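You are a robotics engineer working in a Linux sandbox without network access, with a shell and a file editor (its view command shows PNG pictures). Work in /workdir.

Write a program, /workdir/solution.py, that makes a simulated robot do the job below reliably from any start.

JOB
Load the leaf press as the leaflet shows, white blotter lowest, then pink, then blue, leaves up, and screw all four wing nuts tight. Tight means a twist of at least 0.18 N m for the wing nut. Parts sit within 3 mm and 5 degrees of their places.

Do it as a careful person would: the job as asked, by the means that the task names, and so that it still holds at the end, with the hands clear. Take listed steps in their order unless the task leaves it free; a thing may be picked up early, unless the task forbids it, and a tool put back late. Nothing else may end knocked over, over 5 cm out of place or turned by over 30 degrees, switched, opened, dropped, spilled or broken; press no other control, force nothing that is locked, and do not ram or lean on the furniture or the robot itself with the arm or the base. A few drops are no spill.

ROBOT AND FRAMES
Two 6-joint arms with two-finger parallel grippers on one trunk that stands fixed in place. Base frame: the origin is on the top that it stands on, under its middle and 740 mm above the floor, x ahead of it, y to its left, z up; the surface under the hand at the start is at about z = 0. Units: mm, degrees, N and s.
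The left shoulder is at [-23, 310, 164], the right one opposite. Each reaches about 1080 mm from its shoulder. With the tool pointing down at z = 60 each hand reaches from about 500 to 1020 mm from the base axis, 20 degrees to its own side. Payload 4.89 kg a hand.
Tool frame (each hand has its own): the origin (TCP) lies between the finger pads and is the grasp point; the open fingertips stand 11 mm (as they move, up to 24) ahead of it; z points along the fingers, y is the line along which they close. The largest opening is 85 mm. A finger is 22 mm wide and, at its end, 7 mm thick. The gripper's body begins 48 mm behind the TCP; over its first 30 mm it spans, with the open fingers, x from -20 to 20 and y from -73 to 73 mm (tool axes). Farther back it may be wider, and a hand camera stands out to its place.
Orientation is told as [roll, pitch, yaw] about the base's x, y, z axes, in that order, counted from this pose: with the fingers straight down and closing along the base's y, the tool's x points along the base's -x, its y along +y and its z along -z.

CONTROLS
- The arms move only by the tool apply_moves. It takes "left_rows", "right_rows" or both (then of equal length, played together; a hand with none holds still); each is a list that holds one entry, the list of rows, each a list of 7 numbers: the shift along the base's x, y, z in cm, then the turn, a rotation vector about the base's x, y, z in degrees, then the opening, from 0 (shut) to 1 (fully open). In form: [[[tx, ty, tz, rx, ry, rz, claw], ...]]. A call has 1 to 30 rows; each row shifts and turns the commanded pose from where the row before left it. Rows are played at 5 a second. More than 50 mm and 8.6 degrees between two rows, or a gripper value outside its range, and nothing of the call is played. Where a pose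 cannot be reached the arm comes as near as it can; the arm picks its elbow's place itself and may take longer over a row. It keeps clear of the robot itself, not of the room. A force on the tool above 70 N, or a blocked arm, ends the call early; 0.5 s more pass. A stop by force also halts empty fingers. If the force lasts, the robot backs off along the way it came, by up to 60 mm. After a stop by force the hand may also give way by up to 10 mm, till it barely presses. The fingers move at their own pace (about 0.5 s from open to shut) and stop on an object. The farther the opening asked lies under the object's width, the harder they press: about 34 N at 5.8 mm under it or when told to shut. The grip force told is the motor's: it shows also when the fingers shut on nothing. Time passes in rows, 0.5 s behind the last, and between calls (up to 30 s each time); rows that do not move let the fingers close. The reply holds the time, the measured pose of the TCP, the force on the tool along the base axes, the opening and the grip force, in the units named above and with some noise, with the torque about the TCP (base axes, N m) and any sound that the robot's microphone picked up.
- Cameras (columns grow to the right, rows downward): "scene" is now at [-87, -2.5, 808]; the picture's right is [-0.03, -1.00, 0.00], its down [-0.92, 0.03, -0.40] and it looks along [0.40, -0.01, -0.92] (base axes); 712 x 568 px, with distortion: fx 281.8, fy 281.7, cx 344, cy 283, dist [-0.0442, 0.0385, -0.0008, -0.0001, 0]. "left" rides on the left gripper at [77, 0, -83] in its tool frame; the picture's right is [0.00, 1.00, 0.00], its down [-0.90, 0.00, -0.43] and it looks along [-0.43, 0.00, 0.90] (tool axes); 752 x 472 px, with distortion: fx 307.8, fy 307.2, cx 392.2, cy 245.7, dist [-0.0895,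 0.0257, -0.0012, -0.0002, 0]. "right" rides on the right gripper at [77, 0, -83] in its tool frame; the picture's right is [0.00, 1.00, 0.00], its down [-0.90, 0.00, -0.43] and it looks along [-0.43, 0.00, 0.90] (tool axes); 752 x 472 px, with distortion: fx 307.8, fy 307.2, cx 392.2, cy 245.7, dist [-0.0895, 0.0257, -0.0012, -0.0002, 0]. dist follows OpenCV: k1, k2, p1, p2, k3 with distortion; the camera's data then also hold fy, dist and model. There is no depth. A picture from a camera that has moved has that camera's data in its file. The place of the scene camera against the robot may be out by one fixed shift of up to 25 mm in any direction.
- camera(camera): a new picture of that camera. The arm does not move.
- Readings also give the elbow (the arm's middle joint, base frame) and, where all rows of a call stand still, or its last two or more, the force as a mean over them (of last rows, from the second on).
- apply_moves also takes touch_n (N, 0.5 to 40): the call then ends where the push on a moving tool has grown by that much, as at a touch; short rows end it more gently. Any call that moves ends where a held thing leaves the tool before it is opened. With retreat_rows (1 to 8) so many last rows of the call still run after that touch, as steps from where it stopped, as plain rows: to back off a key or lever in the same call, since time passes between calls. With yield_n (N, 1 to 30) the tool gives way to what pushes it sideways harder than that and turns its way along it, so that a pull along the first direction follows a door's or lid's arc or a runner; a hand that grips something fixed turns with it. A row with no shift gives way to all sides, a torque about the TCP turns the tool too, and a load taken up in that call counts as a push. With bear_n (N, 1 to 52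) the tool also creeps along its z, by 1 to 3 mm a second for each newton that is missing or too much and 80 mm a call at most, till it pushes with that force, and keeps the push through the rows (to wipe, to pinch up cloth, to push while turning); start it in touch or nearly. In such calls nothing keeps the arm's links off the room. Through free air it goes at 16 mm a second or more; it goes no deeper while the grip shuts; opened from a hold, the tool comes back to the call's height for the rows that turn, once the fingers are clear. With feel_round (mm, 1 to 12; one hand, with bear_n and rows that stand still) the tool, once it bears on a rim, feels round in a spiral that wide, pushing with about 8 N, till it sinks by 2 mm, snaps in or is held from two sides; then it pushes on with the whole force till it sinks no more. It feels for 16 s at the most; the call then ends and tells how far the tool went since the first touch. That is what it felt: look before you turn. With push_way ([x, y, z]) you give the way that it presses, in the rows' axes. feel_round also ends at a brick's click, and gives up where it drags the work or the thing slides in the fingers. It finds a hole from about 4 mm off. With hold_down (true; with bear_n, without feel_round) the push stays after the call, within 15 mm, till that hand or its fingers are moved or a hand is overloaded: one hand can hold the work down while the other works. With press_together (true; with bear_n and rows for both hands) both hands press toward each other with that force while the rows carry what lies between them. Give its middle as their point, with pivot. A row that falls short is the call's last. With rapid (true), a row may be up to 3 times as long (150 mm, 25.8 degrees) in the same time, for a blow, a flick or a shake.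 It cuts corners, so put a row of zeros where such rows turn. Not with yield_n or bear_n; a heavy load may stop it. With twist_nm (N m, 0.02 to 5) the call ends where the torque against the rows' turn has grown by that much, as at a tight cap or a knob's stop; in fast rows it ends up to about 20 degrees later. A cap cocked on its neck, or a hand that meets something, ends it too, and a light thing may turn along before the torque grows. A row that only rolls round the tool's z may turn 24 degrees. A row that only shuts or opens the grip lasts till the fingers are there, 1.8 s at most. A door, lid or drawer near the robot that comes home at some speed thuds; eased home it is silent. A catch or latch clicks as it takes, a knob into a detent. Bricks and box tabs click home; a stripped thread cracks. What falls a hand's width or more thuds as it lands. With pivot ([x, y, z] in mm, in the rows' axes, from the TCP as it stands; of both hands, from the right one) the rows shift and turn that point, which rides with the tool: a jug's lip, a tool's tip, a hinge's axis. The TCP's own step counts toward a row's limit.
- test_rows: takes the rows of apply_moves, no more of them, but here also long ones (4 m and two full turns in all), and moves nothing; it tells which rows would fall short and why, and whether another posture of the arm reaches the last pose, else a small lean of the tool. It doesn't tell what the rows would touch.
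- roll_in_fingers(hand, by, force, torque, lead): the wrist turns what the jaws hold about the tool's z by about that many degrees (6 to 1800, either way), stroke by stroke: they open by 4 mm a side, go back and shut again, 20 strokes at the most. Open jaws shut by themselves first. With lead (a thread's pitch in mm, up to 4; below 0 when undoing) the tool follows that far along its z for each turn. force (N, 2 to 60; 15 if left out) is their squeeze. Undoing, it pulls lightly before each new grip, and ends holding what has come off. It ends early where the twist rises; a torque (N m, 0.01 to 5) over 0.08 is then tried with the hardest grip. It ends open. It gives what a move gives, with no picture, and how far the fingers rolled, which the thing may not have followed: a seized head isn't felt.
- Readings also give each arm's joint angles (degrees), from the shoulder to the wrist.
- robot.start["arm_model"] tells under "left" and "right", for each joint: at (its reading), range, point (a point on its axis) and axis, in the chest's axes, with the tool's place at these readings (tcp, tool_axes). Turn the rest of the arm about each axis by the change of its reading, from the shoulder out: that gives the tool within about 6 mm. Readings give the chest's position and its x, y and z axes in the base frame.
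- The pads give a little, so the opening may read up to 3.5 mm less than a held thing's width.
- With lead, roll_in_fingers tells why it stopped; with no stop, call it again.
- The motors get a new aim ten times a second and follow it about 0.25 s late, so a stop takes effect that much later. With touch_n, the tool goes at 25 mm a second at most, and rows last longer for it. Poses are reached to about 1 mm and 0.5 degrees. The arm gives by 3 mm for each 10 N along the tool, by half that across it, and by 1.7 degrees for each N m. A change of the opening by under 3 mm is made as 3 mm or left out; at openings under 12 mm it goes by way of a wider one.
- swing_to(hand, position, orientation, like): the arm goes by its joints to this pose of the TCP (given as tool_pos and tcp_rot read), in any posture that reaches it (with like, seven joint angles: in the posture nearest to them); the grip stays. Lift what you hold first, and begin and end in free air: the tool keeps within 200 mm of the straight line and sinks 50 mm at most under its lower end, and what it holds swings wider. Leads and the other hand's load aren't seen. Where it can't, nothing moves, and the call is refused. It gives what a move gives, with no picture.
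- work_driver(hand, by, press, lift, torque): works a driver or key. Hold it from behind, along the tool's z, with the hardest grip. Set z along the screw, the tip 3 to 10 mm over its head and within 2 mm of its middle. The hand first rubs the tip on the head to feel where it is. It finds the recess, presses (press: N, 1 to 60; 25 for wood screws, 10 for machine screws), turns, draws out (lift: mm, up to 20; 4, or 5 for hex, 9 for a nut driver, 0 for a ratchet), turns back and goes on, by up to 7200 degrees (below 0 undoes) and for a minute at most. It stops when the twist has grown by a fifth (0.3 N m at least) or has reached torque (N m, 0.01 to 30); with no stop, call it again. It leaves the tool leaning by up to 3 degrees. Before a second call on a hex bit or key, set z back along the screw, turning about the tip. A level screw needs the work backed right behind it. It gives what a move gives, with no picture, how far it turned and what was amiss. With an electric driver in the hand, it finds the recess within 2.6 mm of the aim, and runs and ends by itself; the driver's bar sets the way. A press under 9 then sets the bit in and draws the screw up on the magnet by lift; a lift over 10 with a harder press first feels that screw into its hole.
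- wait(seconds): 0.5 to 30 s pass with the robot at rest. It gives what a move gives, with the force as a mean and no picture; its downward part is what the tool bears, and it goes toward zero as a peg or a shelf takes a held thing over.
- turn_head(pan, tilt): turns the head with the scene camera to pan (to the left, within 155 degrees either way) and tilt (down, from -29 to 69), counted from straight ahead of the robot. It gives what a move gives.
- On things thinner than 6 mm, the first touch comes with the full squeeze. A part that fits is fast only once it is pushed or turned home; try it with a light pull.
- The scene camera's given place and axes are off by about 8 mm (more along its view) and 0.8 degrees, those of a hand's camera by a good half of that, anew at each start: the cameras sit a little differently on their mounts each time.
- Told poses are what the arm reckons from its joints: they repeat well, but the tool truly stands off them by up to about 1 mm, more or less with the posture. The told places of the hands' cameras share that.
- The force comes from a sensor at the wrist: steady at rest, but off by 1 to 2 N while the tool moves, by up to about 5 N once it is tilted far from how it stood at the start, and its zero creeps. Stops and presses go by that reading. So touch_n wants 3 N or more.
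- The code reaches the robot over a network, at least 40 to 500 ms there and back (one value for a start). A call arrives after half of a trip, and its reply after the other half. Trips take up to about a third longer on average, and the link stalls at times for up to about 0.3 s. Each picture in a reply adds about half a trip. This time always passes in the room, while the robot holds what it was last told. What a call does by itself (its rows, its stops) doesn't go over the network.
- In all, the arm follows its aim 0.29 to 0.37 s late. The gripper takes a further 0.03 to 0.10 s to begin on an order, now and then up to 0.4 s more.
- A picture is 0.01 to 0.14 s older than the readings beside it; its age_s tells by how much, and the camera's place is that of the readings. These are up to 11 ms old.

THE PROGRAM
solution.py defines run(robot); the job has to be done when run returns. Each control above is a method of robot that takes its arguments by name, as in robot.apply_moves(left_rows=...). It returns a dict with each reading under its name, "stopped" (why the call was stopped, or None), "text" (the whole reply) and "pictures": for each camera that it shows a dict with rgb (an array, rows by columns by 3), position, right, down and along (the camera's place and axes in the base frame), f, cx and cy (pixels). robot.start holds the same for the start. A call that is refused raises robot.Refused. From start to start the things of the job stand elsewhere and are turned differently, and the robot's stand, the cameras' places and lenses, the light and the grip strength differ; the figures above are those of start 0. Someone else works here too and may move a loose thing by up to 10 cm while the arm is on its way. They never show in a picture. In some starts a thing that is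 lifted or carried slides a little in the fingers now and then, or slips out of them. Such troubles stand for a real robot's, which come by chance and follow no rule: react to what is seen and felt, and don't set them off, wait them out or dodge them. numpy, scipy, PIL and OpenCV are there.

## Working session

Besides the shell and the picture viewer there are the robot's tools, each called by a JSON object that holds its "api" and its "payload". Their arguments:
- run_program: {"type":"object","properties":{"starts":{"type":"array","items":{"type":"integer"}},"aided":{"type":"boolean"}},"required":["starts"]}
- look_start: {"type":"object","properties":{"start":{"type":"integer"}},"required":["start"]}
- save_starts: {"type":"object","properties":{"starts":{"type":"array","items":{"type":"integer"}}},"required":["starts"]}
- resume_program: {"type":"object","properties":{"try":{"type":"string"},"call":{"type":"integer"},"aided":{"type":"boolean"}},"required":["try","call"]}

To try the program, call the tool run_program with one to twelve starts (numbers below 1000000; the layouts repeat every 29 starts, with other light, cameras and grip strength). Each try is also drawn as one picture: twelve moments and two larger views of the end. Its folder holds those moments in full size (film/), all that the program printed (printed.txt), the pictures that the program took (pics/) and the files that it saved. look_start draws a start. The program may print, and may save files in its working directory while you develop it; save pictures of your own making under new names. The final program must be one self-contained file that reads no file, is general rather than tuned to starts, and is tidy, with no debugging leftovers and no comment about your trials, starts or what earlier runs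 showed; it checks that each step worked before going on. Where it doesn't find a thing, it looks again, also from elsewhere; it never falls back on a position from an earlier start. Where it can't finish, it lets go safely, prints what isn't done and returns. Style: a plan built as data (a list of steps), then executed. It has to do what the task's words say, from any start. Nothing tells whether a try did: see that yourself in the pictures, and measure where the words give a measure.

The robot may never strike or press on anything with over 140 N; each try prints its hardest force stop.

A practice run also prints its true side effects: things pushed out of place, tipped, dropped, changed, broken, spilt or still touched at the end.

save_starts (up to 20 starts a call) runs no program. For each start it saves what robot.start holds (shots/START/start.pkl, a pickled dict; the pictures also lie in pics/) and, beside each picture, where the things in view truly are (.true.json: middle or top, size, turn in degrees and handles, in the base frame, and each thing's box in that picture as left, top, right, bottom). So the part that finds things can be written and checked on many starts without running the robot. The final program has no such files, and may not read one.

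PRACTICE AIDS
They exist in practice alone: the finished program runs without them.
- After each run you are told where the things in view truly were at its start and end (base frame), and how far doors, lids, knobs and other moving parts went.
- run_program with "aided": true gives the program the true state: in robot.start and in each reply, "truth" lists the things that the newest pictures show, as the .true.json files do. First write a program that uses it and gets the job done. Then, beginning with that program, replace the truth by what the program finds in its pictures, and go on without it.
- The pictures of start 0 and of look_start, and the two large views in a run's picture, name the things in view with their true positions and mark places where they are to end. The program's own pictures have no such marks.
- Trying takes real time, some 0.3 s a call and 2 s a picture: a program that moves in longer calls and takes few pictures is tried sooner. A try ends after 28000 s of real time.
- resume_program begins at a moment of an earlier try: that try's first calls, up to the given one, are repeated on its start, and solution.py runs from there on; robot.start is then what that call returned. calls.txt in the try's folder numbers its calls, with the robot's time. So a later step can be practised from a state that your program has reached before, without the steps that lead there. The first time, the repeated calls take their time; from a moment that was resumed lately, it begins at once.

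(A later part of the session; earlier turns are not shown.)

```bash
cd /workdir; cat src/70_skills.py
```

```text
# ------------------------------------------------------------------------------------ skills

ATTEMPTS = 24           # at one step of the plan
TOUCH, DRAG_PUSH, FIRM = 3.5, 6.0, 12.0     # N
GIVE = 0.35             # mm by which the arm gives way to each N that it bears down with
SEARCH = [(0, 0), (0, 0), *circle(1.0, 0, 6)[[0, 3, 1, 4, 2, 5], :2], *circle(1.9, 0, 6)[[0, 3, 1, 4, 2, 5], 1::-1]]
NUT_SEAT = 58.0         # the height of the washers' tops
CHAMFER = 1.2           # how far a part sinks past a rim on which it then catches


@dataclass(frozen=True)
class Turning:
    """How a nut is turned.  The push keeps the light press from spinning on the table."""
    push: float             # N
    twist: float            # N m; the stroke ends at this
    pace: float             # degrees in a row
    angle: float            # of a stroke


RUNNING, TIGHTENING = Turning(10.0, 0.14, 15.0, 180.0), Turning(28.0, 0.42, 3.0, 84.0)


class Worker:
    """Carries out the steps of the plan."""

    def __init__(self, robot, wanted):
        self.rig, self.bench = Rig(robot), Bench()
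        self.planner, self.scout = Planner(self.rig, self.bench), Scout(self.rig, self.bench)
        self.wanted = wanted        # how many parts there are of each kind
        self.overview = []          # pictures of the whole table
        self.shaken = False         # something has happened that may have shifted the press
        self.fumbles = 0            # tries at a grasp since the last one that worked

    def lower(self, arm, height, step, touch, upward=Z):
        """Lower the tool to a height in short rows, unless it meets something; tells how much is left."""
        goal = shift(*upward * (height - arm.pose[2, 3])) @ arm.pose
        stopped = self.rig.play(arm, straight(arm.pose, goal, step), rest=1, touch_n=touch)
        if stopped: log('touch', (arm.pose[:3, 3] - goal[:3, 3]).round(2), arm.force)
        if not stopped and gap(arm.pose, goal)[0] > 2.5:
            why_short(self.rig, arm, goal)
            raise OutOfReach(f"the {arm.name} hand fell short")
        return arm.pose[2, 3] - height

    def rise(self, arm, height, step=5.0, upward=Z):
        self.rig.follow(arm, straight(arm.pose, shift(*upward * height) @ arm.pose, step), rest=0)

    def grip(self, arm, opening):
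        return self.rig.play(arm, [], opening, rest=1)

    @contextmanager
    def trying(self, arm, pose):
        """If what is done meanwhile fails, the planner is to keep the hand from that pose."""
        try:
            yield
        except Trouble:
            if not arm.has_lost():
                self.planner.refused.append((arm, pose))
            raise

    # -- getting to know the table

    def find_press(self):
        self.overview = self.scout.sweep(*next(self.scout.sweeps))
        self.scout.find_press(self.overview)

    def calibrate_cameras(self):
        """Find where each hand's camera truly sits, from views of the press base and from its height as felt."""
        scout = self.scout
        for arm in sorted(self.rig.arms, key=lambda arm: arm.parking is not None):
            if not arm.calibrated:
                sightings = scout.sight_press(arm)
                scout.calibrate(arm, sightings, BASE_TOP, 1.0)
                height = self.feel_press(arm)
                scout.calibrate(arm, sightings, *((BASE_TOP, 0.5) if height is None else (height, 0.02)))
                arm.calibrated = True
                log('eye', arm.name, *[v.round(2) for v in between(np.eye(4), arm.eye)], desc(BASE, self.bench.press.pose))

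    def find_parts(self):
        for picture in self.overview:
            self.bench.chart(picture)
        self.scout.take_stock(self.overview, self.wanted)
        sideways = [part.middle()[1] for part in self.bench.loose]
        self.bench.limits = (-60, min(sideways) - 170), (LEAFLET_FOOT, max(sideways) + 170)
        log('found', {kind.name: self.bench.count(kind) - n for kind, n in self.wanted.items() if self.bench.count(kind) != n})

    def feel_press(self, arm):
        """The height of the press base's top as the fingertips feel it, or None if the hand has no room there."""
        opening, boxes = 12.0, self.bench.boxes()
        places = (0, 0), (0, 34), (0, -34), (84, 26), (84, -26), (-84, 26), (-84, -26)
        poses = [self.bench.press.pose @ shift(x, y, BASE_TOP + 3 + tip_reach(opening)) @ pointing(yaw)
                 for x, y in places for yaw in (0, 180)]
        costs = [self.planner.room_cost(arm, [shift(z=2) @ pose], opening, boxes, SAFE_GUARD) for pose in poses]
        if min(costs) == np.inf:
            return None
        pose = poses[np.argmin(np.ceil(np.divide(costs, 10)))]
        with self.trying(arm, pose):
            self.rig.travel(arm, shift(z=12) @ pose, opening)
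        if self.lower(arm, pose[2, 3], 5, 4) > 1.5 or self.lower(arm, pose[2, 3] - 8, 0.6, 4) < 1.5:
            raise Trouble("the press base is not at the height that the pictures show")
        height = arm.pose[2, 3] - tip_reach(arm.opening)
        log('felt', height, arm.force, arm.opening)
        self.rise(arm, 10)
        return height

    # -- taking a part

    def choose(self, step, parts):
        """The first of these parts that a hand can take, and its next move; or None."""
        for _ in range(1 + bool(self.planner.refused)):
            for part in parts:
                while move := self.planner.next_move(part, step.seats()):
                    log('move', desc(part.kind, part.pose), move.hold.arm.name, move.hold.lean, move.hold.grounded, move.stops, part.kind.grips.index(move.hold.grip))
                    if self.gets_to(move.hold.arm, [part.pose @ move.hold.tool], move.hold.opening):
                        return part, move
                    log('vetoed')
            self.planner.refused.clear()
        return None

    def drag_free(self, step, parts):
        """Shove or drag one of the parts into the open with the shut fingers; tells whether that could be tried."""
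        rig, planner = self.rig, self.planner
        for part, pressing in itertools.product(parts, (False, True)):
            if not part.strayed and part.stands() or not pressing and part.kind not in (NUT, STOP):
                continue
            while stroke := planner.freeing(part, step.seats(), planner.drags if pressing else planner.shoves):
                arm, pose, way = stroke
                log('DRAG' if pressing else 'SHOVE', desc(part.kind, part.pose), arm.name, way, 180 - tilt_of(pose))
                if self.gets_to(arm, [pose, shift(*way) @ pose], 0):
                    self.bench.lose(part)
                    self.shaken, self.fumbles = True, 0
                    with self.trying(arm, pose):
                        rig.cross(arm, rig.raised(pose, 20), 0, 1)
                        self.lower(arm, pose[2, 3] - 8 * pressing, 2, TOUCH, rig.upward(pose))
                    rig.play(arm, [arm.pose] * 3 + straight(arm.pose, shift(*way) @ arm.pose, 5),
                             touch_n=3 * DRAG_PUSH, **({"bear_n": DRAG_PUSH} if pressing else {}))
                    self.rise(arm, 20, upward=rig.upward(arm.pose))
                    return True
        return False

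    def next_to_take(self, step):
        """A part for the step and its next move, or None if one had to be dragged free.  Strays go first."""
        parts = self.bench.at_hand(step.kind)
        if self.fumbles > 2 and step.kind in (NUT, STOP) and self.drag_free(step, parts[:1]):
            return None
        for group in ([part for part in parts if part.strayed], [part for part in parts if not part.strayed]):
            choice = self.choose(step, group) if group else None
            if choice or self.drag_free(step, group):
                return choice
        for part in parts:
            self.bench.lose(part)
        raise Trouble(f"no {step.kind.name} was found that a hand can take")

    def gets_to(self, arm, poses, opening):
        """Make room for a hand, and ask the robot whether it can get to each of these poses."""
        with suppress(OutOfReach), self.trying(arm, poses[0]):
            self.rig.make_room(arm, poses, opening)
            if abs(opening - arm.asked) > 2:    # the robot judges by the fingers as they stand
                self.rig.lift(arm)
                self.grip(arm, opening)
            for pose in poses:
                self.rig.way(arm, pose, opening)
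            return True
        return False

    def measured(self, part, hold, pictures):
        """Measure the part in the pictures; gives the hold for where it really lies, if there is one."""
        result = self.scout.refit(part, pictures)
        log('seen', len(pictures), desc(part.kind, result.pose), 'q %.2f s %.2f c %.2f' % (result.quality, result.shown, result.colour))
        if result.trust(0.5) < 0.55 and (result.quality < 0.85 or result.shown < 0.7):  # the light may hide its colour
            self.bench.lose(part)
            raise Trouble(f"the {part.kind.name} is not where it was")
        part.pose = result.pose
        return self.planner.shaped(part, hold, self.bench.boxes(part), lenience=1.0)

    def approach(self, part, move, seats):
        """Bring the open hand over a part, looking at it on the way and from there; gives the move as it then is."""
        hold, arm, scout = move.hold, move.hold.arm, self.scout
        opening, pose = hold.opening, part.pose @ hold.tool
        picture = (scout.aside(arm, pose, part, opening, ((60, 60), (0, 70)))
                   or next(scout.views(arm, part.middle(), 200), None))
        if picture is None:
            raise OutOfReach(f"the {arm.name} camera has no view of the {part.kind.name}")
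        if better := self.measured(part, hold, [picture]):
            pose = part.pose @ better.tool
        tips = apply(pose, fingertips(opening))[:, 2].min()
        self.rig.travel(arm, self.rig.raised(pose, max(part.outline()[:, 2].max() + 12, 30) - tips), opening)
        hold = self.measured(part, hold, [picture, scout.snap(arm)])
        return hold and self.planner.next_move(part, seats, move.stops, [hold])

    def pinch(self, arm, opening):
        """Close the fingers to an opening, and farther if they do not press firmly there."""
        for asked in np.maximum(opening - np.array([0, 3, 6, 9]), 0):
            slipped = self.grip(arm, asked)
            if arm.squeeze > FIRM and not slipped or asked == 0:
                break
            log('weak', arm.opening, arm.squeeze)

    def pick(self, part, hold):
        arm, width, pose = hold.arm, hold.width, part.pose @ hold.tool
        upward = self.rig.upward(pose)
        self.rig.settle(arm, self.rig.raised(pose, arm.pose[2, 3] - pose[2, 3]))
        if self.lower(arm, pose[2, 3] + 2 * hold.grounded, 4, 5, upward) > 2:
            raise Trouble(f"the fingers met something beside the {part.kind.name}")
        if hold.grounded:
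            self.rig.play(arm, straight(arm.pose, shift(z=pose[2, 3] - 1.7 - arm.pose[2, 3]) @ arm.pose, 1), touch_n=20)
        self.shaken |= hold.grip.rough
        self.pinch(arm, width - part.kind.pinch)
        log('gripped', arm.opening, arm.squeeze, arm.force, (arm.pose[:3, 3] - pose[:3, 3]).round(2), hold.grounded)
        if arm.squeeze < FIRM / 2 or not 1.2 < arm.opening < (hold.opening - 4 if hold.grip.rough else width + 1.5):
            self.grip(arm, hold.opening)
            self.bench.lose(part)
            raise Trouble(f"the fingers did not close on the {part.kind.name}")
        self.fumbles, grip = 0, hold.grip
        if part.kind is NUT and grip.axis[2]:       # one finger may have got between the wings
            grip = replace(grip, point=(0, 0, arm.opening / 2))
        arm.held = Part(part.kind, centred(inverse(arm.pose) @ part.pose, grip), min(arm.opening, width), arm.pose)
        self.bench.loose.remove(part)
        self.rise(arm, 16, 4, upward)

    # -- putting it down

    def let_go(self, arm):
        part, arm.held = arm.held, None
        self.grip(arm, part.width + RELEASE_OPENING)
        closing = arm.pose[:3, 1]
        away = unit(Z - closing[2] * closing) * (12 + 50 * abs(closing[2]))     # a finger may be under the part
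        self.rig.follow(arm, straight(arm.pose, shift(*away) @ arm.pose, 4), rest=0)

    def release_pose(self, arm, target):
        """Where the hand can let go of what it holds, as that sits in it now, to leave it at a target."""
        part, boxes = arm.held, self.bench.boxes()
        pose = target @ inverse(part.pose)
        drop = self.planner.release(part.width, pose, boxes)
        if drop > 10 or self.planner.room_cost(arm, [shift(z=drop + 2) @ pose], part.width + 2, boxes) == np.inf:
            raise OutOfReach(f"the {part.kind.name} cannot be put there as it sits in the hand")
        return shift(z=drop or -1.5) @ pose

    def set_down(self, arm, target):
        rig, part = self.rig, arm.held
        rig.travel(arm, shift(z=16) @ self.release_pose(arm, target))
        self.scout.measure_held(arm, self.scout.snap(arm))
        pose = self.release_pose(arm, target)
        rig.settle(arm, shift(z=16) @ pose)
        height = pose[2, 3]
        if self.lower(arm, height, 1.2, 4) > 4:
            self.lower(arm, height, 0.8, 6)
        self.bench.loose.append(Part(part.kind, part.kind.settled(target), strayed=True))
        self.let_go(arm)

    def line_up(self, arm, seat, offset):
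        """Bring the held part over its seat, a little above its first rim; gives the tool's pose at the seat."""
        rig, bench, scout, part = self.rig, self.bench, self.scout, arm.held

        def goal():
            return shift(*offset) @ bench.press.pose @ seat @ inverse(part.pose)

        def look():
            side = 108 if part.kind.size[1] > 40 else 60
            return scout.aside(arm, goal(), bench.press, arm.asked, ((0, side), (40, side), (-30, side)))
        picture = look()
        if picture is not None and not scout.measure_press([picture], part):
            scout.find_press_again()
            picture = look()
        if picture is None:
            raise OutOfReach(f"the {arm.name} camera has no view of the press")
        scout.measure_held(arm, picture)
        self.release_pose(arm, bench.press.pose @ seat)
        over = shift(z=part.kind.rims[0] + 9 - seat[2, 3])
        rig.travel(arm, over @ goal())
        second = scout.snap(arm)
        scout.measure_held(arm, second, refine=part.kind is NUT)
        scout.measure_press([picture, second], part)
        self.release_pose(arm, bench.press.pose @ seat)
        rig.settle(arm, over @ goal())
        if part.kind.size[0] < 20:
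            rig.trim(arm, goal(), part.pose[:3, 3])
        log('lined', *between(over @ goal() @ part.pose, arm.pose @ part.pose))
        return goal()

    def sink(self, arm, seat, pose):
        """Lower the held part past its rims, slowly there, and to its seat; tells whether it got there."""
        part, level = arm.held, pose[2, 3] - seat[2, 3]
        drop = self.planner.release(part.width, pose, self.bench.boxes())
        touches = [TOUCH] + [max(TOUCH, arm.squeeze / 5)] * 2 * part.kind.snug
        for rim in [rim for rim in part.kind.rims if rim > seat[2, 3] + drop + 3]:
            if (self.lower(arm, level + rim + 4, 3, TOUCH) > 1.6
                    or all(self.lower(arm, level + rim - 3.5, 0.6, touch) > 1.6 for touch in touches)):
                break
            if part.kind is not STOP and self.scout.measure_held(arm, self.scout.snap(arm), refine=False):
                return False
        else:
            self.lower(arm, pose[2, 3] + (drop or -3), 1.2, touches[-1])
        left = arm.pose[2, 3] - pose[2, 3] - drop
        log('sunk', '%.1f drop %.1f' % (left, drop))
        higher = level + part.kind.rims[0] - arm.pose[2, 3]
        if not part.kind.large and left > part.kind.slack and abs(higher) < 7:
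            ray = part.pose[:3, 3] - CAMERA_PLACE if part.sighted else Z    # the touch tells where on this line it is
            part.pose = shift(*ray * (higher - np.clip(higher, -0.3, CHAMFER)) / (arm.pose[2, :3] @ ray)) @ part.pose
        return left <= part.kind.slack

    def insert(self, arm, seat):
        kind = arm.held.kind
        for offset in SEARCH:
            pose = self.line_up(arm, seat, offset)
            if self.sink(arm, seat, pose):
                self.let_go(arm)
                self.rise(arm, 40, 20)
                return
            self.rise(arm, pose[2, 3] + kind.rims[0] + 6 - seat[2, 3] - arm.pose[2, 3])
        raise Trouble(f"the {kind.name} does not go in")

    def inspect(self, arm, kind, seat):
        """Look whether a part that was let go sits in its seat; if it does not seem to, look where else it is."""
        bench, part = self.bench, Part(kind, self.bench.press.pose @ seat)
        result = fit([self.scout.snap(arm)], kind.look(seat), part.pose, (2, 2, 3, 2, 2, 2))
        log('placed', desc(kind, inverse(bench.press.pose) @ result.pose), 'q %.2f s %.2f c %.2f' % (result.quality, result.shown, result.colour))
        if result.trust() < 0.55 or not sits(kind, result.pose, part.pose):
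            if self.scout.search_round(kind, part.middle()):
                return
        bench.built.append(Part(kind, seat))

    def adopt(self, step):
        """Count a loose part that has come to lie in the step's seat as built in."""
        bench = self.bench
        for part, seat in itertools.product(bench.of_kind(step.kind), step.seats()):
            if sits(step.kind, part.pose, bench.press.pose @ seat):
                bench.loose.remove(part)
                bench.built.append(Part(step.kind, seat))
                log('adopted')
                return

    def place(self, step):
        """Bring a part of the step's kind into its seat, by way of the table where one grasp cannot do it."""
        bench, kind = self.bench, step.kind
        for _ in range(8):
            if not step.is_built(bench) and (kind in bench.missed or not bench.of_kind(kind)):
                self.scout.search(kind, bench.missed.pop(kind, None))
            if self.shaken:
                self.shaken = False
                self.scout.find_press_again()
            if not step.is_built(bench):
                self.adopt(step)
            if step.is_built(bench):
                return
            if not (choice := self.next_to_take(step)):
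                continue
            part, move = choice
            arm = move.hold.arm
            self.fumbles += 1
            with self.trying(arm, part.pose @ move.hold.tool):
                move = self.approach(part, move, step.seats())
                if not move:
                    log('reconsider')
                    continue
                self.pick(part, move.hold)
            with self.trying(arm, (np.eye(4) if move.stops else bench.press.pose) @ move.target @ move.hold.carrying):
                (self.set_down if move.stops else self.insert)(arm, move.target)
            if not move.stops:
                self.inspect(arm, kind, move.target)
        raise Trouble(f"the {kind.name} does not stay in its seat")

    # -- the nuts

    def look_at_nut(self, arm, nut):
        """Measure the press and a nut on it; a nut that is gone from its stud is struck off."""
        bench, scout = self.bench, self.scout
        picture = scout.snap(arm)
        if not scout.measure_press([picture]):
            scout.find_press_again()
        elif scout.measure_nut(nut, picture, 0.5):
            return
        views = scout.views(arm, apply(bench.press.pose, nut.middle()), 170, 3)
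        if not any(scout.measure_nut(nut, view, 0.1) for view in views):
            bench.built.remove(nut)
            bench.lose(nut.moved(bench.press.pose))
            raise Trouble("the wing nut is not on its stud")

    def go_to_nut(self, nut, angle, higher=0.0):
        """Bring an open hand round the wings of a nut; gives the hand, its pose and the angle that it can turn."""
        arm, pose, angle = self.planner.stroke(nut, angle)
        if max(np.divide(gap(arm.pose, pose), (22, 20))) > 1 or abs(arm.asked - CLEAR_OF_WINGS) > 1:
            with self.trying(arm, pose):
                self.rig.travel(arm, shift(z=higher) @ pose, CLEAR_OF_WINGS)
        return arm, pose, angle

    def stroke(self, nut, turning, look):
        """Pinch a nut's wings and turn it, bearing down; tells how far it went before it resisted, or None."""
        rig = self.rig
        if look:
            self.look_at_nut(self.go_to_nut(nut, turning.angle, 16)[0], nut)
        arm, pose, angle = self.go_to_nut(nut, turning.angle)
        rig.settle(arm, pose)
        self.grip(arm, 0)
        if abs(arm.opening - WING_THICKNESS) > 1.8:
            self.grip(arm, CLEAR_OF_WINGS)
            raise Trouble("the fingers did not find the wings of the nut")
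        for push in np.arange(turning.push, 0, -10)[::-1]:      # in stages, as it would overshoot
            rig.play(arm, [], rest=2, bear_n=float(push))
        before = arm.joints[5]
        stopped = rig.play(arm, rolled(arm.pose, angle, turning.pace), rest=1,
                           bear_n=turning.push, twist_nm=turning.twist)
        turned = abs(arm.joints[5] - before)
        log('stroke', '%.0f/%.0f' % (turned, angle), 'tip %.1f' % (arm.pose[2, 3] - tip_reach(arm.opening) - self.bench.press.pose[2, 3]), arm.opening, arm.force, Tap.last[arm.name + '_wrist_torque'][2], bool(stopped), Tap.last.get('sound') or '')
        nut.pose = shift(z=-PITCH * turned / 360) @ nut.pose @ turn(-Z * turned)
        if arm.force[2] > 2:
            rig.play(arm, [shift(z=GIVE * arm.force[2]) @ arm.pose])
        self.grip(arm, CLEAR_OF_WINGS)
        if stopped and "torque" in stopped:
            return turned
        if turned > 170:
            rig.follow(arm, rolled(arm.pose, -turned))
        return None

    def run_down(self, step):
        """Put a nut on its stud and turn it until it meets the washer."""
        self.place(step)
        nut = self.bench.built_at(NUT, step.place)
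        resisted = None
        for count in range(30):
            resisted = self.stroke(nut, RUNNING, look=count % 4 == 0 or resisted is not None)
            if resisted is not None and nut.pose[2, 3] < NUT_SEAT + 1.5:
                return
        raise Trouble("the wing nut does not run down")

    def tighten(self, step):
        """Turn a nut that has been run down until a fresh stroke hardly moves it."""
        nut = self.bench.built_at(NUT, step.place)
        if nut is None:
            self.run_down(step)
            nut = self.bench.built_at(NUT, step.place)
        for _ in range(8):
            resisted = self.stroke(nut, TIGHTENING, look=True)
            if resisted is not None and resisted < 30:
                return
        raise Trouble("the wing nut does not come tight")

    # -- when something has gone wrong

    def put_aside(self, arm):
        """Set what the hand holds down again, on the bare table or where it came from, leaning as it was taken."""
        bench, part = self.bench, arm.held.moved(arm.held.origin)
        points, middle = part.outline(), part.middle()
        back = shift(z=(bench.floor(points, bench.boxes()) - points[:, 2]).max()) @ part.pose
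        level = inverse(flat(*middle[:2], points[:, 2].min(), yaw_of(part.pose))) @ part.pose
        targets = [pose @ level for spot in bench.clear_spots(part.kind, middle)
                   for pose in sorted(spot, key=lambda pose: gap(pose @ level, part.pose)[1])]
        for target in [back, *targets] if part.kind.large else [*targets, back]:
            with suppress(OutOfReach):
                return self.set_down(arm, target)
        with suppress(OutOfReach):
            self.rig.travel(arm, shift(z=20) @ arm.held.origin)
        with suppress(OutOfReach):
            self.lower(arm, arm.pose[2, 3] - arm.held.moved(arm.pose).outline()[:, 2].min(), 1.2, TOUCH)
        bench.lose(arm.held.moved(arm.pose))
        self.let_go(arm)

    def recover(self):
        """Get the hands empty and clear of the table."""
        self.shaken = bool(self.bench.built)
        for arm in self.rig.arms:
            if arm.has_lost():
                self.bench.lose(arm.held.moved(arm.pose))
                arm.held = None
            self.rig.disengage(arm)
        for arm in self.rig.arms:
            if arm.held:
                self.put_aside(arm)

    def withdraw(self):
        for arm in self.rig.arms:
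            self.rig.park(arm, arm.parking or PARK_PANS[0])

    def persist(self, action):
        """Do something, and after a mishap try it again; tells whether it was done."""
        for attempt in range(ATTEMPTS):
            try:
                if attempt:
                    self.recover()
                action(self)
                return True
            except (Trouble, self.rig.robot.Refused) as trouble:
                print(f"Trying again: {trouble}")
                log('TROUBLE', trouble)
        return False


def sits(kind, pose, seat):
    """Whether a part that is seen in a pose is in its seat."""
    off = inverse(seat) @ pose
    return (np.hypot(*(off @ kind.middle)[:2, 3]) < 3 and abs(off[2, 3]) < 4 and tilt_of(off) < (4 if kind.large else 9)
            and (kind.round or abs(yaw_of(off)) < (16 if kind is NUT else 4)))
```

```bash
cd /workdir; cat src/80_plan.py; cat src/00_head.py; cat src/20_motion.py
```

```text
# -------------------------------------------------------------------------------------- plan

@dataclass(frozen=True)
class Step:
    """One thing to do: a skill and, for a part, its kind and its seat in the press's frame."""
    skill: callable
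    kind: Kind = None
    place: tuple = (0.0, 0.0)
    height: float = 0.0
    yaw: float = 0.0

    def __str__(self):
        verb = self.skill.__name__.replace("_", " ")
        return verb if self.kind is None else f"{verb}: {self.kind.name} at {self.place}, {self.height} mm up"

    def __call__(self, worker):
        self.skill(worker, *([self] if self.kind else []))

    def seats(self):
        turns = range(0, 360, 30) if self.kind.round or self.kind is NUT else (0, 180)
        return [flat(*self.place, self.height, self.yaw + more) for more in turns]

    def is_built(self, bench):
        return any(part.kind is self.kind and np.allclose(part.pose[:2, 3], self.place)
                   and part.pose[2, 3] > self.height - (99 if self.kind is NUT else 1) for part in bench.built)


PLAN = [
    Step(Worker.find_press),
    Step(Worker.calibrate_cameras),
    Step(Worker.find_parts),
    *(Step(Worker.place, STOP, hole, 3) for hole in STOP_HOLES),
    Step(Worker.place, WHITE_BLOTTER, height=14),
    Step(Worker.place, CARD, height=17),
    Step(Worker.place, PINK_BLOTTER, height=21),
    Step(Worker.place, CARD, height=24),
    Step(Worker.place, BLUE_BLOTTER, height=28),
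    Step(Worker.place, CARD, height=31),
    Step(Worker.place, PLATE, height=35),
    *(Step(Worker.place, BATTEN, (x, 0.0), 44, yaw=90) for x in (50.0, -50.0)),
    *(Step(Worker.place, WASHER, stud, 56) for stud in STUDS),
    *(Step(Worker.run_down, NUT, stud, 63) for stud in STUDS),
    *(Step(Worker.tighten, NUT, stud, 63) for stud in STUDS * 2),     # the second round proves the first
]


def run(robot):
    wanted = Counter(step.kind for step in PLAN if step.kind and step.skill is not Worker.tighten)
    worker = Worker(robot, wanted)
    left = list(itertools.dropwhile(worker.persist, PLAN))
    worker.persist(Worker.recover)
    worker.persist(Worker.withdraw)
    if left:
        print("Not done:", *left, sep="\n  ")
    else:
        print("The press is loaded and its wing nuts are tight.")
"""Load the leaf press as the leaflet shows and screw its four wing nuts tight.

The job is the list PLAN at the end of this file.  Above it stand, in this order: geometry, the
arms' kinematics and clearance, motion, vision, and the skills that the plan's steps use.
Lengths are in mm and angles in degrees; a pose is a 4 x 4 matrix in the robot's base frame.
"""
import copy
import itertools
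from collections import Counter
from contextlib import contextmanager, suppress
from dataclasses import dataclass, field, replace

import cv2
import numpy as np
from scipy import ndimage
from scipy.spatial.transform import Rotation


class Trouble(Exception):
    """Something did not work; the step may be tried again."""


# ---------------------------------------------------------------------------------- geometry

X, Y, Z = np.eye(3)
FINGERS_DOWN = np.diag([-1.0, 1.0, -1.0, 1.0])


def shift(x=0.0, y=0.0, z=0.0):
    pose = np.eye(4)
    pose[:3, 3] = x, y, z
    return pose


def turn(vector):
    """The pose that turns by a rotation vector."""
    pose = np.eye(4)
    pose[:3, :3] = Rotation.from_rotvec(vector, degrees=True).as_matrix()
    return pose


def nudge(step):
    """The pose of a shift (three numbers) and a rotation vector (three more)."""
    return shift(*step[:3]) @ turn(step[3:6])


def flat(x, y, z, yaw):
    return shift(x, y, z) @ turn(Z * yaw)


def pointing(yaw, lean=0.0):
    """Tool axes that lean about the closing line; a lean over 0 has the camera on the upper side."""
    return turn(Z * yaw) @ turn(Y * lean) @ FINGERS_DOWN


def inverse(pose):
    return np.linalg.inv(pose)


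def apply(pose, points):
    return np.asarray(points, float) @ pose[:3, :3].T + pose[:3, 3]


def between(start, end):
    """The shift and the rotation vector, in base axes, that lead from one pose to another."""
    spin = Rotation.from_matrix(end[:3, :3] @ start[:3, :3].T).as_rotvec(degrees=True)
    return end[:3, 3] - start[:3, 3], spin


def gap(start, end):
    """Distance and angle between two poses."""
    return tuple(np.linalg.norm(part) for part in between(start, end))


def yaw_of(pose):
    return np.degrees(np.arctan2(pose[1, 0], pose[0, 0]))


def tilt_of(pose):
    return np.degrees(np.arccos(np.clip(pose[2, 2], -1, 1)))


def wrap(angle, period=360.0):
    return (angle + period / 2) % period - period / 2


def nearest_half_turn(pose, like):
    return min((pose @ turn(Z * half) for half in (0, 180)), key=lambda turned: gap(turned, like)[1])


def unit(vectors):
    return vectors / np.maximum(np.linalg.norm(vectors, axis=-1, keepdims=True), 1e-9)


def segment_distance(points, starts, ends):
    """Distances from points (..., n, 3) to segments (..., m, 3), as (..., n, m)."""
    along = (ends - starts)[..., None, :, :]
    offset = points[..., :, None, :] - starts[..., None, :, :]
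    share = (offset * along).sum(-1) / np.maximum((along * along).sum(-1), 1e-9)
    return np.linalg.norm(offset - np.clip(share, 0, 1)[..., None] * along, axis=-1)


def box_distance(points, boxes):
    """Signed distance from points (..., 3) to the nearest of the boxes (middle pose, size)."""
    nearest = np.full(points.shape[:-1], 1e3)
    for middle, size in boxes:
        out = np.abs((points - middle[:3, 3]) @ middle[:3, :3]) - np.asarray(size) / 2
        nearest = np.minimum(nearest, np.linalg.norm(np.maximum(out, 0), axis=-1) + np.minimum(out.max(-1), 0))
    return nearest


# ------------------------------------------------------------------------------------ motion

ROW_SHIFT, ROW_TURN, ROW_ROLL, CALL_ROWS = 42.0, 8.0, 22.0, 30
PARK_PANS = (100, 135, 165, 70)


class OutOfReach(Trouble):
    """The arm cannot get to a pose."""


def straight(start, end, step=ROW_SHIFT, angle=ROW_TURN):
    """Poses from one pose (left out) to another."""
    move, spin = between(start, end)
    count = int(max(1, np.ceil(np.linalg.norm(move) / step), np.ceil(np.linalg.norm(spin) / angle)))
    poses = []
    for share in np.arange(1, count + 1) / count:
        pose = turn(spin * share) @ start
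        pose[:3, 3] = start[:3, 3] + move * share
        poses.append(pose)
    return poses


def thinned(start, poses, step=ROW_SHIFT, angle=ROW_TURN):
    """The fewest of these closely spaced poses that keep each row within its limits."""
    kept = [start]
    for pose, following in zip(poses, poses[1:]):
        distance, degrees = gap(kept[-1], following)
        if distance > step or degrees > angle:
            kept.append(pose)
    return kept[1:] + list(poses[-1:])


def rolled(start, angle, step=ROW_ROLL):
    """Poses that roll the tool about its own axis; with the fingers down, an angle over 0 is clockwise."""
    return [start @ turn(Z * part) for part in np.linspace(0, angle, int(np.ceil(abs(angle) / step)) + 1)[1:]]


def rows_of(start, poses, opening):
    claw = float(np.clip(opening / FULL_OPENING, 0, 1))
    steps = [between(a, b) for a, b in zip([start] + poses, poses)]
    return [[*map(float, move / 10), *map(float, spin), claw] for move, spin in steps]


class Rig:
    """The robot: moves its arms along clear ways and takes its pictures."""

    def __init__(self, robot):
        self.robot = robot
        self.arms = [Arm(name, robot.start) for name in ("left", "right")]
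        self.feet = np.array([(0, 0, 0), *(arm.root * (1, 1, 0) for arm in self.arms)])     # the mast's and the arms'

    def other(self, arm):
        return self.arms[arm is self.arms[0]]

    def note(self, reply):
        for arm in self.arms:
            arm.read(reply)
        return reply["stopped"]

    def play(self, arm, poses, opening=None, rest=0, **options):
        """Play poses as rows, then rest for some; tells why the robot stopped early, or None."""
        arm.asked = arm.asked if opening is None else opening
        poses = list(poses) or [arm.pose]
        rows = rows_of(arm.pose, poses + poses[-1:] * rest, arm.asked)
        for first in range(0, len(rows), CALL_ROWS):
            stopped = self.note(self.robot.apply_moves(
                **{arm.name + "_rows": [rows[first:first + CALL_ROWS]]}, **options))
            if stopped and 'as was asked' not in stopped: log('stopped:', stopped[:120], arm.opening, arm.squeeze)
            if arm.has_lost():
                raise Trouble(f"the {arm.held.kind.name} slipped out of the {arm.name} hand")
            if stopped:
                return stopped
        return None

    def follow(self, arm, poses, opening=None, rest=1, **options):
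        """Play poses that should meet nothing."""
        stopped = self.play(arm, poses, opening, rest, **options)
        if not stopped and poses and 3 < gap(arm.pose, poses[-1])[0] < 12:    # it was still pressing at first
            stopped = self.play(arm, straight(arm.pose, poses[-1]), rest=1)
        if stopped:
            raise Trouble(f"the {arm.name} hand was {stopped}")
        distance, degrees = gap(arm.pose, poses[-1]) if poses else (0, 0)
        if distance > 3 or degrees > 2:
            why_short(self, arm, poses[-1])
            raise OutOfReach(f"the {arm.name} hand fell short")

    # -- finding ways

    def upward(self, pose):
        """The shift by which a hand gains a mm in height.  If it points at a foot nearby, it backs away as it rises."""
        feet = self.feet - pose[:3, 3] * (1, 1, 0)
        cramped = np.any((np.linalg.norm(feet, axis=1) < 190) & (feet @ pose[:3, 2] > 0))
        return np.append(pose[:2, 2] / min(pose[2, 2], -0.6) * cramped, 1)

    def raised(self, pose, height):
        return shift(*self.upward(pose) * height) @ pose

    def lifted(self, pose, opening, load=None):
        """The pose above from which the hand can travel over everything on the table."""
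        points, radii = hand_balls(opening)
        lowest = (apply(pose, points)[:, 2] - radii).min()
        if load is not None:
            lowest = min(lowest, apply(pose, load)[:, 2].min())
        return self.raised(pose, max(0.0, TRAVEL_FLOOR + 4 - lowest))

    def routes(self, arm, start, end, opening):
        """Lists of closely spaced poses from one joint vector to another, clear of robot and room."""
        other, load = self.other(arm).capsules(self.other(arm).joints), arm.load()

        def room(joints):
            own, free, _ = arm.clearance(joints, opening, other, load=load)
            return own, free.min(1) - TRAVEL_FLOOR
        own, free = room(np.array([start, end]))
        needed = np.minimum(own - 1, 27), np.minimum(free - 1, 0)
        first, last = arm.to_course(start), arm.to_course(end)
        scale = np.array([700, 1, 1, 320, 320, 300])

        def attempt(corners):
            line = np.concatenate([np.linspace(a, b, int(np.linalg.norm((b - a) * scale) / 8) + 2)[1:]
                                   for a, b in zip(corners, corners[1:])])
            joints = arm.from_course(line)
            if np.any(joints < arm.limits[:, 0] + 1) or np.any(joints > arm.limits[:, 1] - 1) or joints[:, 2].min() < 8:
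                return None
            spaced = np.arange(0, len(joints), 2)
            for have, (at_start, at_end) in zip(room(joints[spaced]), needed):
                if np.any(have < min(at_start, at_end)):
                    return None
            return list(arm.chain(joints)[0])

        def detours():
            yield []
            for more, rise in sorted(itertools.product((0, 60, -60, 130, -130, 220), (0, 60, 140, 260)),
                                     key=lambda pair: abs(pair[0]) + pair[1]):
                reach = min(first[1], last[1]) + more
                yield [np.array([c[0], reach, c[2] + rise, *c[3:]]) for c in (first, last)]
            chance = np.random.default_rng(0)
            for attempt_number in range(150):
                shares = np.sort(chance.uniform(0, 1, 1 + attempt_number % 2))
                yield [first + share * (last - first) + chance.normal(0, 1, 6) * (0.25, 110, 0, 0.3, 0.3, 0.6)
                       + (0, 30, chance.uniform(0, 280), 0, 0, 0) for share in shares]
        return filter(None, (attempt([first, *vias, last]) for vias in detours()))

    def agrees(self, arm, poses):
        """Ask the robot whether it can take a hand through these poses."""
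        rows = rows_of(arm.pose, poses[::-len(poses) // CALL_ROWS][::-1], arm.asked)
        return "fall short" not in self.robot.test_rows(**{arm.name + "_rows": [rows]})["text"]

    def way(self, arm, pose, opening):
        """Poses that take a hand up, over and down again to a pose."""
        opening = max(opening, arm.opening)
        above = [self.lifted(place, opening, arm.load()) for place in (arm.pose, pose)]
        start, end = map(arm.solve, above)
        goal = arm.solve(pose)
        if goal is None or arm.clearance(goal, opening, None)[1].min() < 0:
            end = None
        if start is None or gap(arm.pose, above[0])[0] < 1:
            start, above[0] = arm.joints, arm.pose
        for over in itertools.islice([] if end is None else self.routes(arm, start, end, opening), 4):
            poses = [arm.pose]
            for leg in (straight(arm.pose, above[0], 10), over, straight(above[1], pose, 10)):
                if any(gap(poses[-1], step)[0] > 0.5 or gap(poses[-1], step)[1] > 0.3 for step in leg):
                    poses += thinned(poses[-1], leg) + leg[-1:]
            if self.agrees(arm, poses):
                return poses[1:-1]
        raise OutOfReach(f"there is no clear way for the {arm.name} hand")

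    def travel(self, arm, pose, opening=None, rest=2):
        """Take the hand to a pose by way of the travelling height, with the other arm out of the way."""
        opening = arm.asked if opening is None else opening
        self.make_room(arm, [pose], opening)
        self.cross(arm, pose, opening, rest)

    def lift(self, arm):
        """Raise the hand to the travelling height."""
        above = self.lifted(arm.pose, arm.opening, arm.load())
        if gap(arm.pose, above)[0] > 8:
            self.follow(arm, straight(arm.pose, above, 25), rest=0)

    def disengage(self, arm):
        """Raise the hand, and where the robot itself leaves it little room there, move it to where there is more."""
        with suppress(OutOfReach):
            self.lift(arm)
        other, above = self.other(arm), self.lifted(arm.pose, arm.opening, arm.load())
        ranked = []
        for aside in [np.zeros(3), *circle(20, 0, 8), *circle(50, 0, 8), *circle(90, 20, 8)]:
            if (joints := arm.solve(shift(*aside) @ above)) is not None:
                room = arm.clearance(joints, arm.opening, other.capsules(other.joints), load=arm.load())[0][0]
                ranked.append((np.linalg.norm(aside) / 5 - min(room, 15), shift(*aside) @ above))
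        for _, pose in sorted(ranked, key=lambda entry: entry[0]):
            if gap(arm.pose, pose)[0] < 9:
                return
            if self.agrees(arm, straight(arm.pose, pose, 10)):
                arm.parking = None
                return self.follow(arm, straight(arm.pose, pose, 10), touch_n=8)

    def cross(self, arm, pose, opening, rest):
        if abs(opening - arm.asked) > 2:
            self.lift(arm)
        self.follow(arm, self.way(arm, pose, opening), opening, rest)

    def settle(self, arm, pose):
        """Mend what is left of a move.  The arm goes in steps of 1 mm and half a degree, so by whole steps."""
        for _ in range(3):
            move, spin = (size * np.rint(left / size) * (np.abs(left) > 0.62 * size)
                          for left, size in zip(between(arm.pose, pose), (1.0, 0.5)))
            if not move.any() and not spin.any():
                break
            goal = turn(spin) @ arm.pose
            goal[:3, 3] = arm.pose[:3, 3] + move
            self.follow(arm, straight(arm.pose, goal, 10, 4))

    def trim(self, arm, pose, point):
        """Lean the hand a little, so that a point of the tool's frame lies right over its place in that pose."""
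        now = apply(arm.pose, point)
        lever, miss = now - arm.pose[:3, 3], (apply(pose, point) - now) * (1, 1, 0)
        spin = np.clip(np.rint(2 * np.degrees(np.cross(lever, miss)) / (lever @ lever)) / 2, -1, 1) * (1, 1, 0)
        if spin.any():
            goal = turn(spin) @ arm.pose
            goal[:3, 3] = arm.pose[:3, 3]
            self.follow(arm, [goal])

    # -- keeping the idle arm out of the way

    @staticmethod
    def parked(arm, pan):
        return arm.from_course([np.radians(-pan), 300.0, 300.0, np.pi / 2, np.pi / 2, 0.0])

    def best_parking(self, arm, joints, opening, guard=GUARD):
        """The other arm's parking angle that leaves room for these joints, and that room."""
        other = self.other(arm)
        pans = sorted(PARK_PANS, key=lambda pan: pan != other.parking)
        if np.linalg.norm(arm.chain(joints)[0][:, :2, 3] - other.root[:2], axis=1).min() > 520:
            pans = pans[:1]
        rooms = [arm.clearance(joints, opening, other.capsules(self.parked(other, pan)), guard=guard)[0].min()
                 for pan in pans]
        return next((pan, room) for pan, room in zip(pans, rooms) if room >= min(max(rooms), 50 - guard) - 3)

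    def make_room(self, arm, poses, opening):
        """Park the other arm so that a hand can be lowered to each of these poses."""
        joints = [arm.solve(place) for pose in poses for place in (pose, self.lifted(pose, opening))]
        if any(q is None for q in joints):
            raise OutOfReach(f"out of the {arm.name} hand's reach")
        self.park(self.other(arm), self.best_parking(arm, np.array(joints), opening)[0])
        arm.parking = None

    def park(self, arm, pan=PARK_PANS[0]):
        if arm.parking != pan:
            joints = self.parked(arm, pan)
            joints[5] = np.clip(arm.joints[5], -60, 60)
            self.cross(arm, arm.chain(joints)[0][0], arm.asked, 0)
            arm.parking = pan
```

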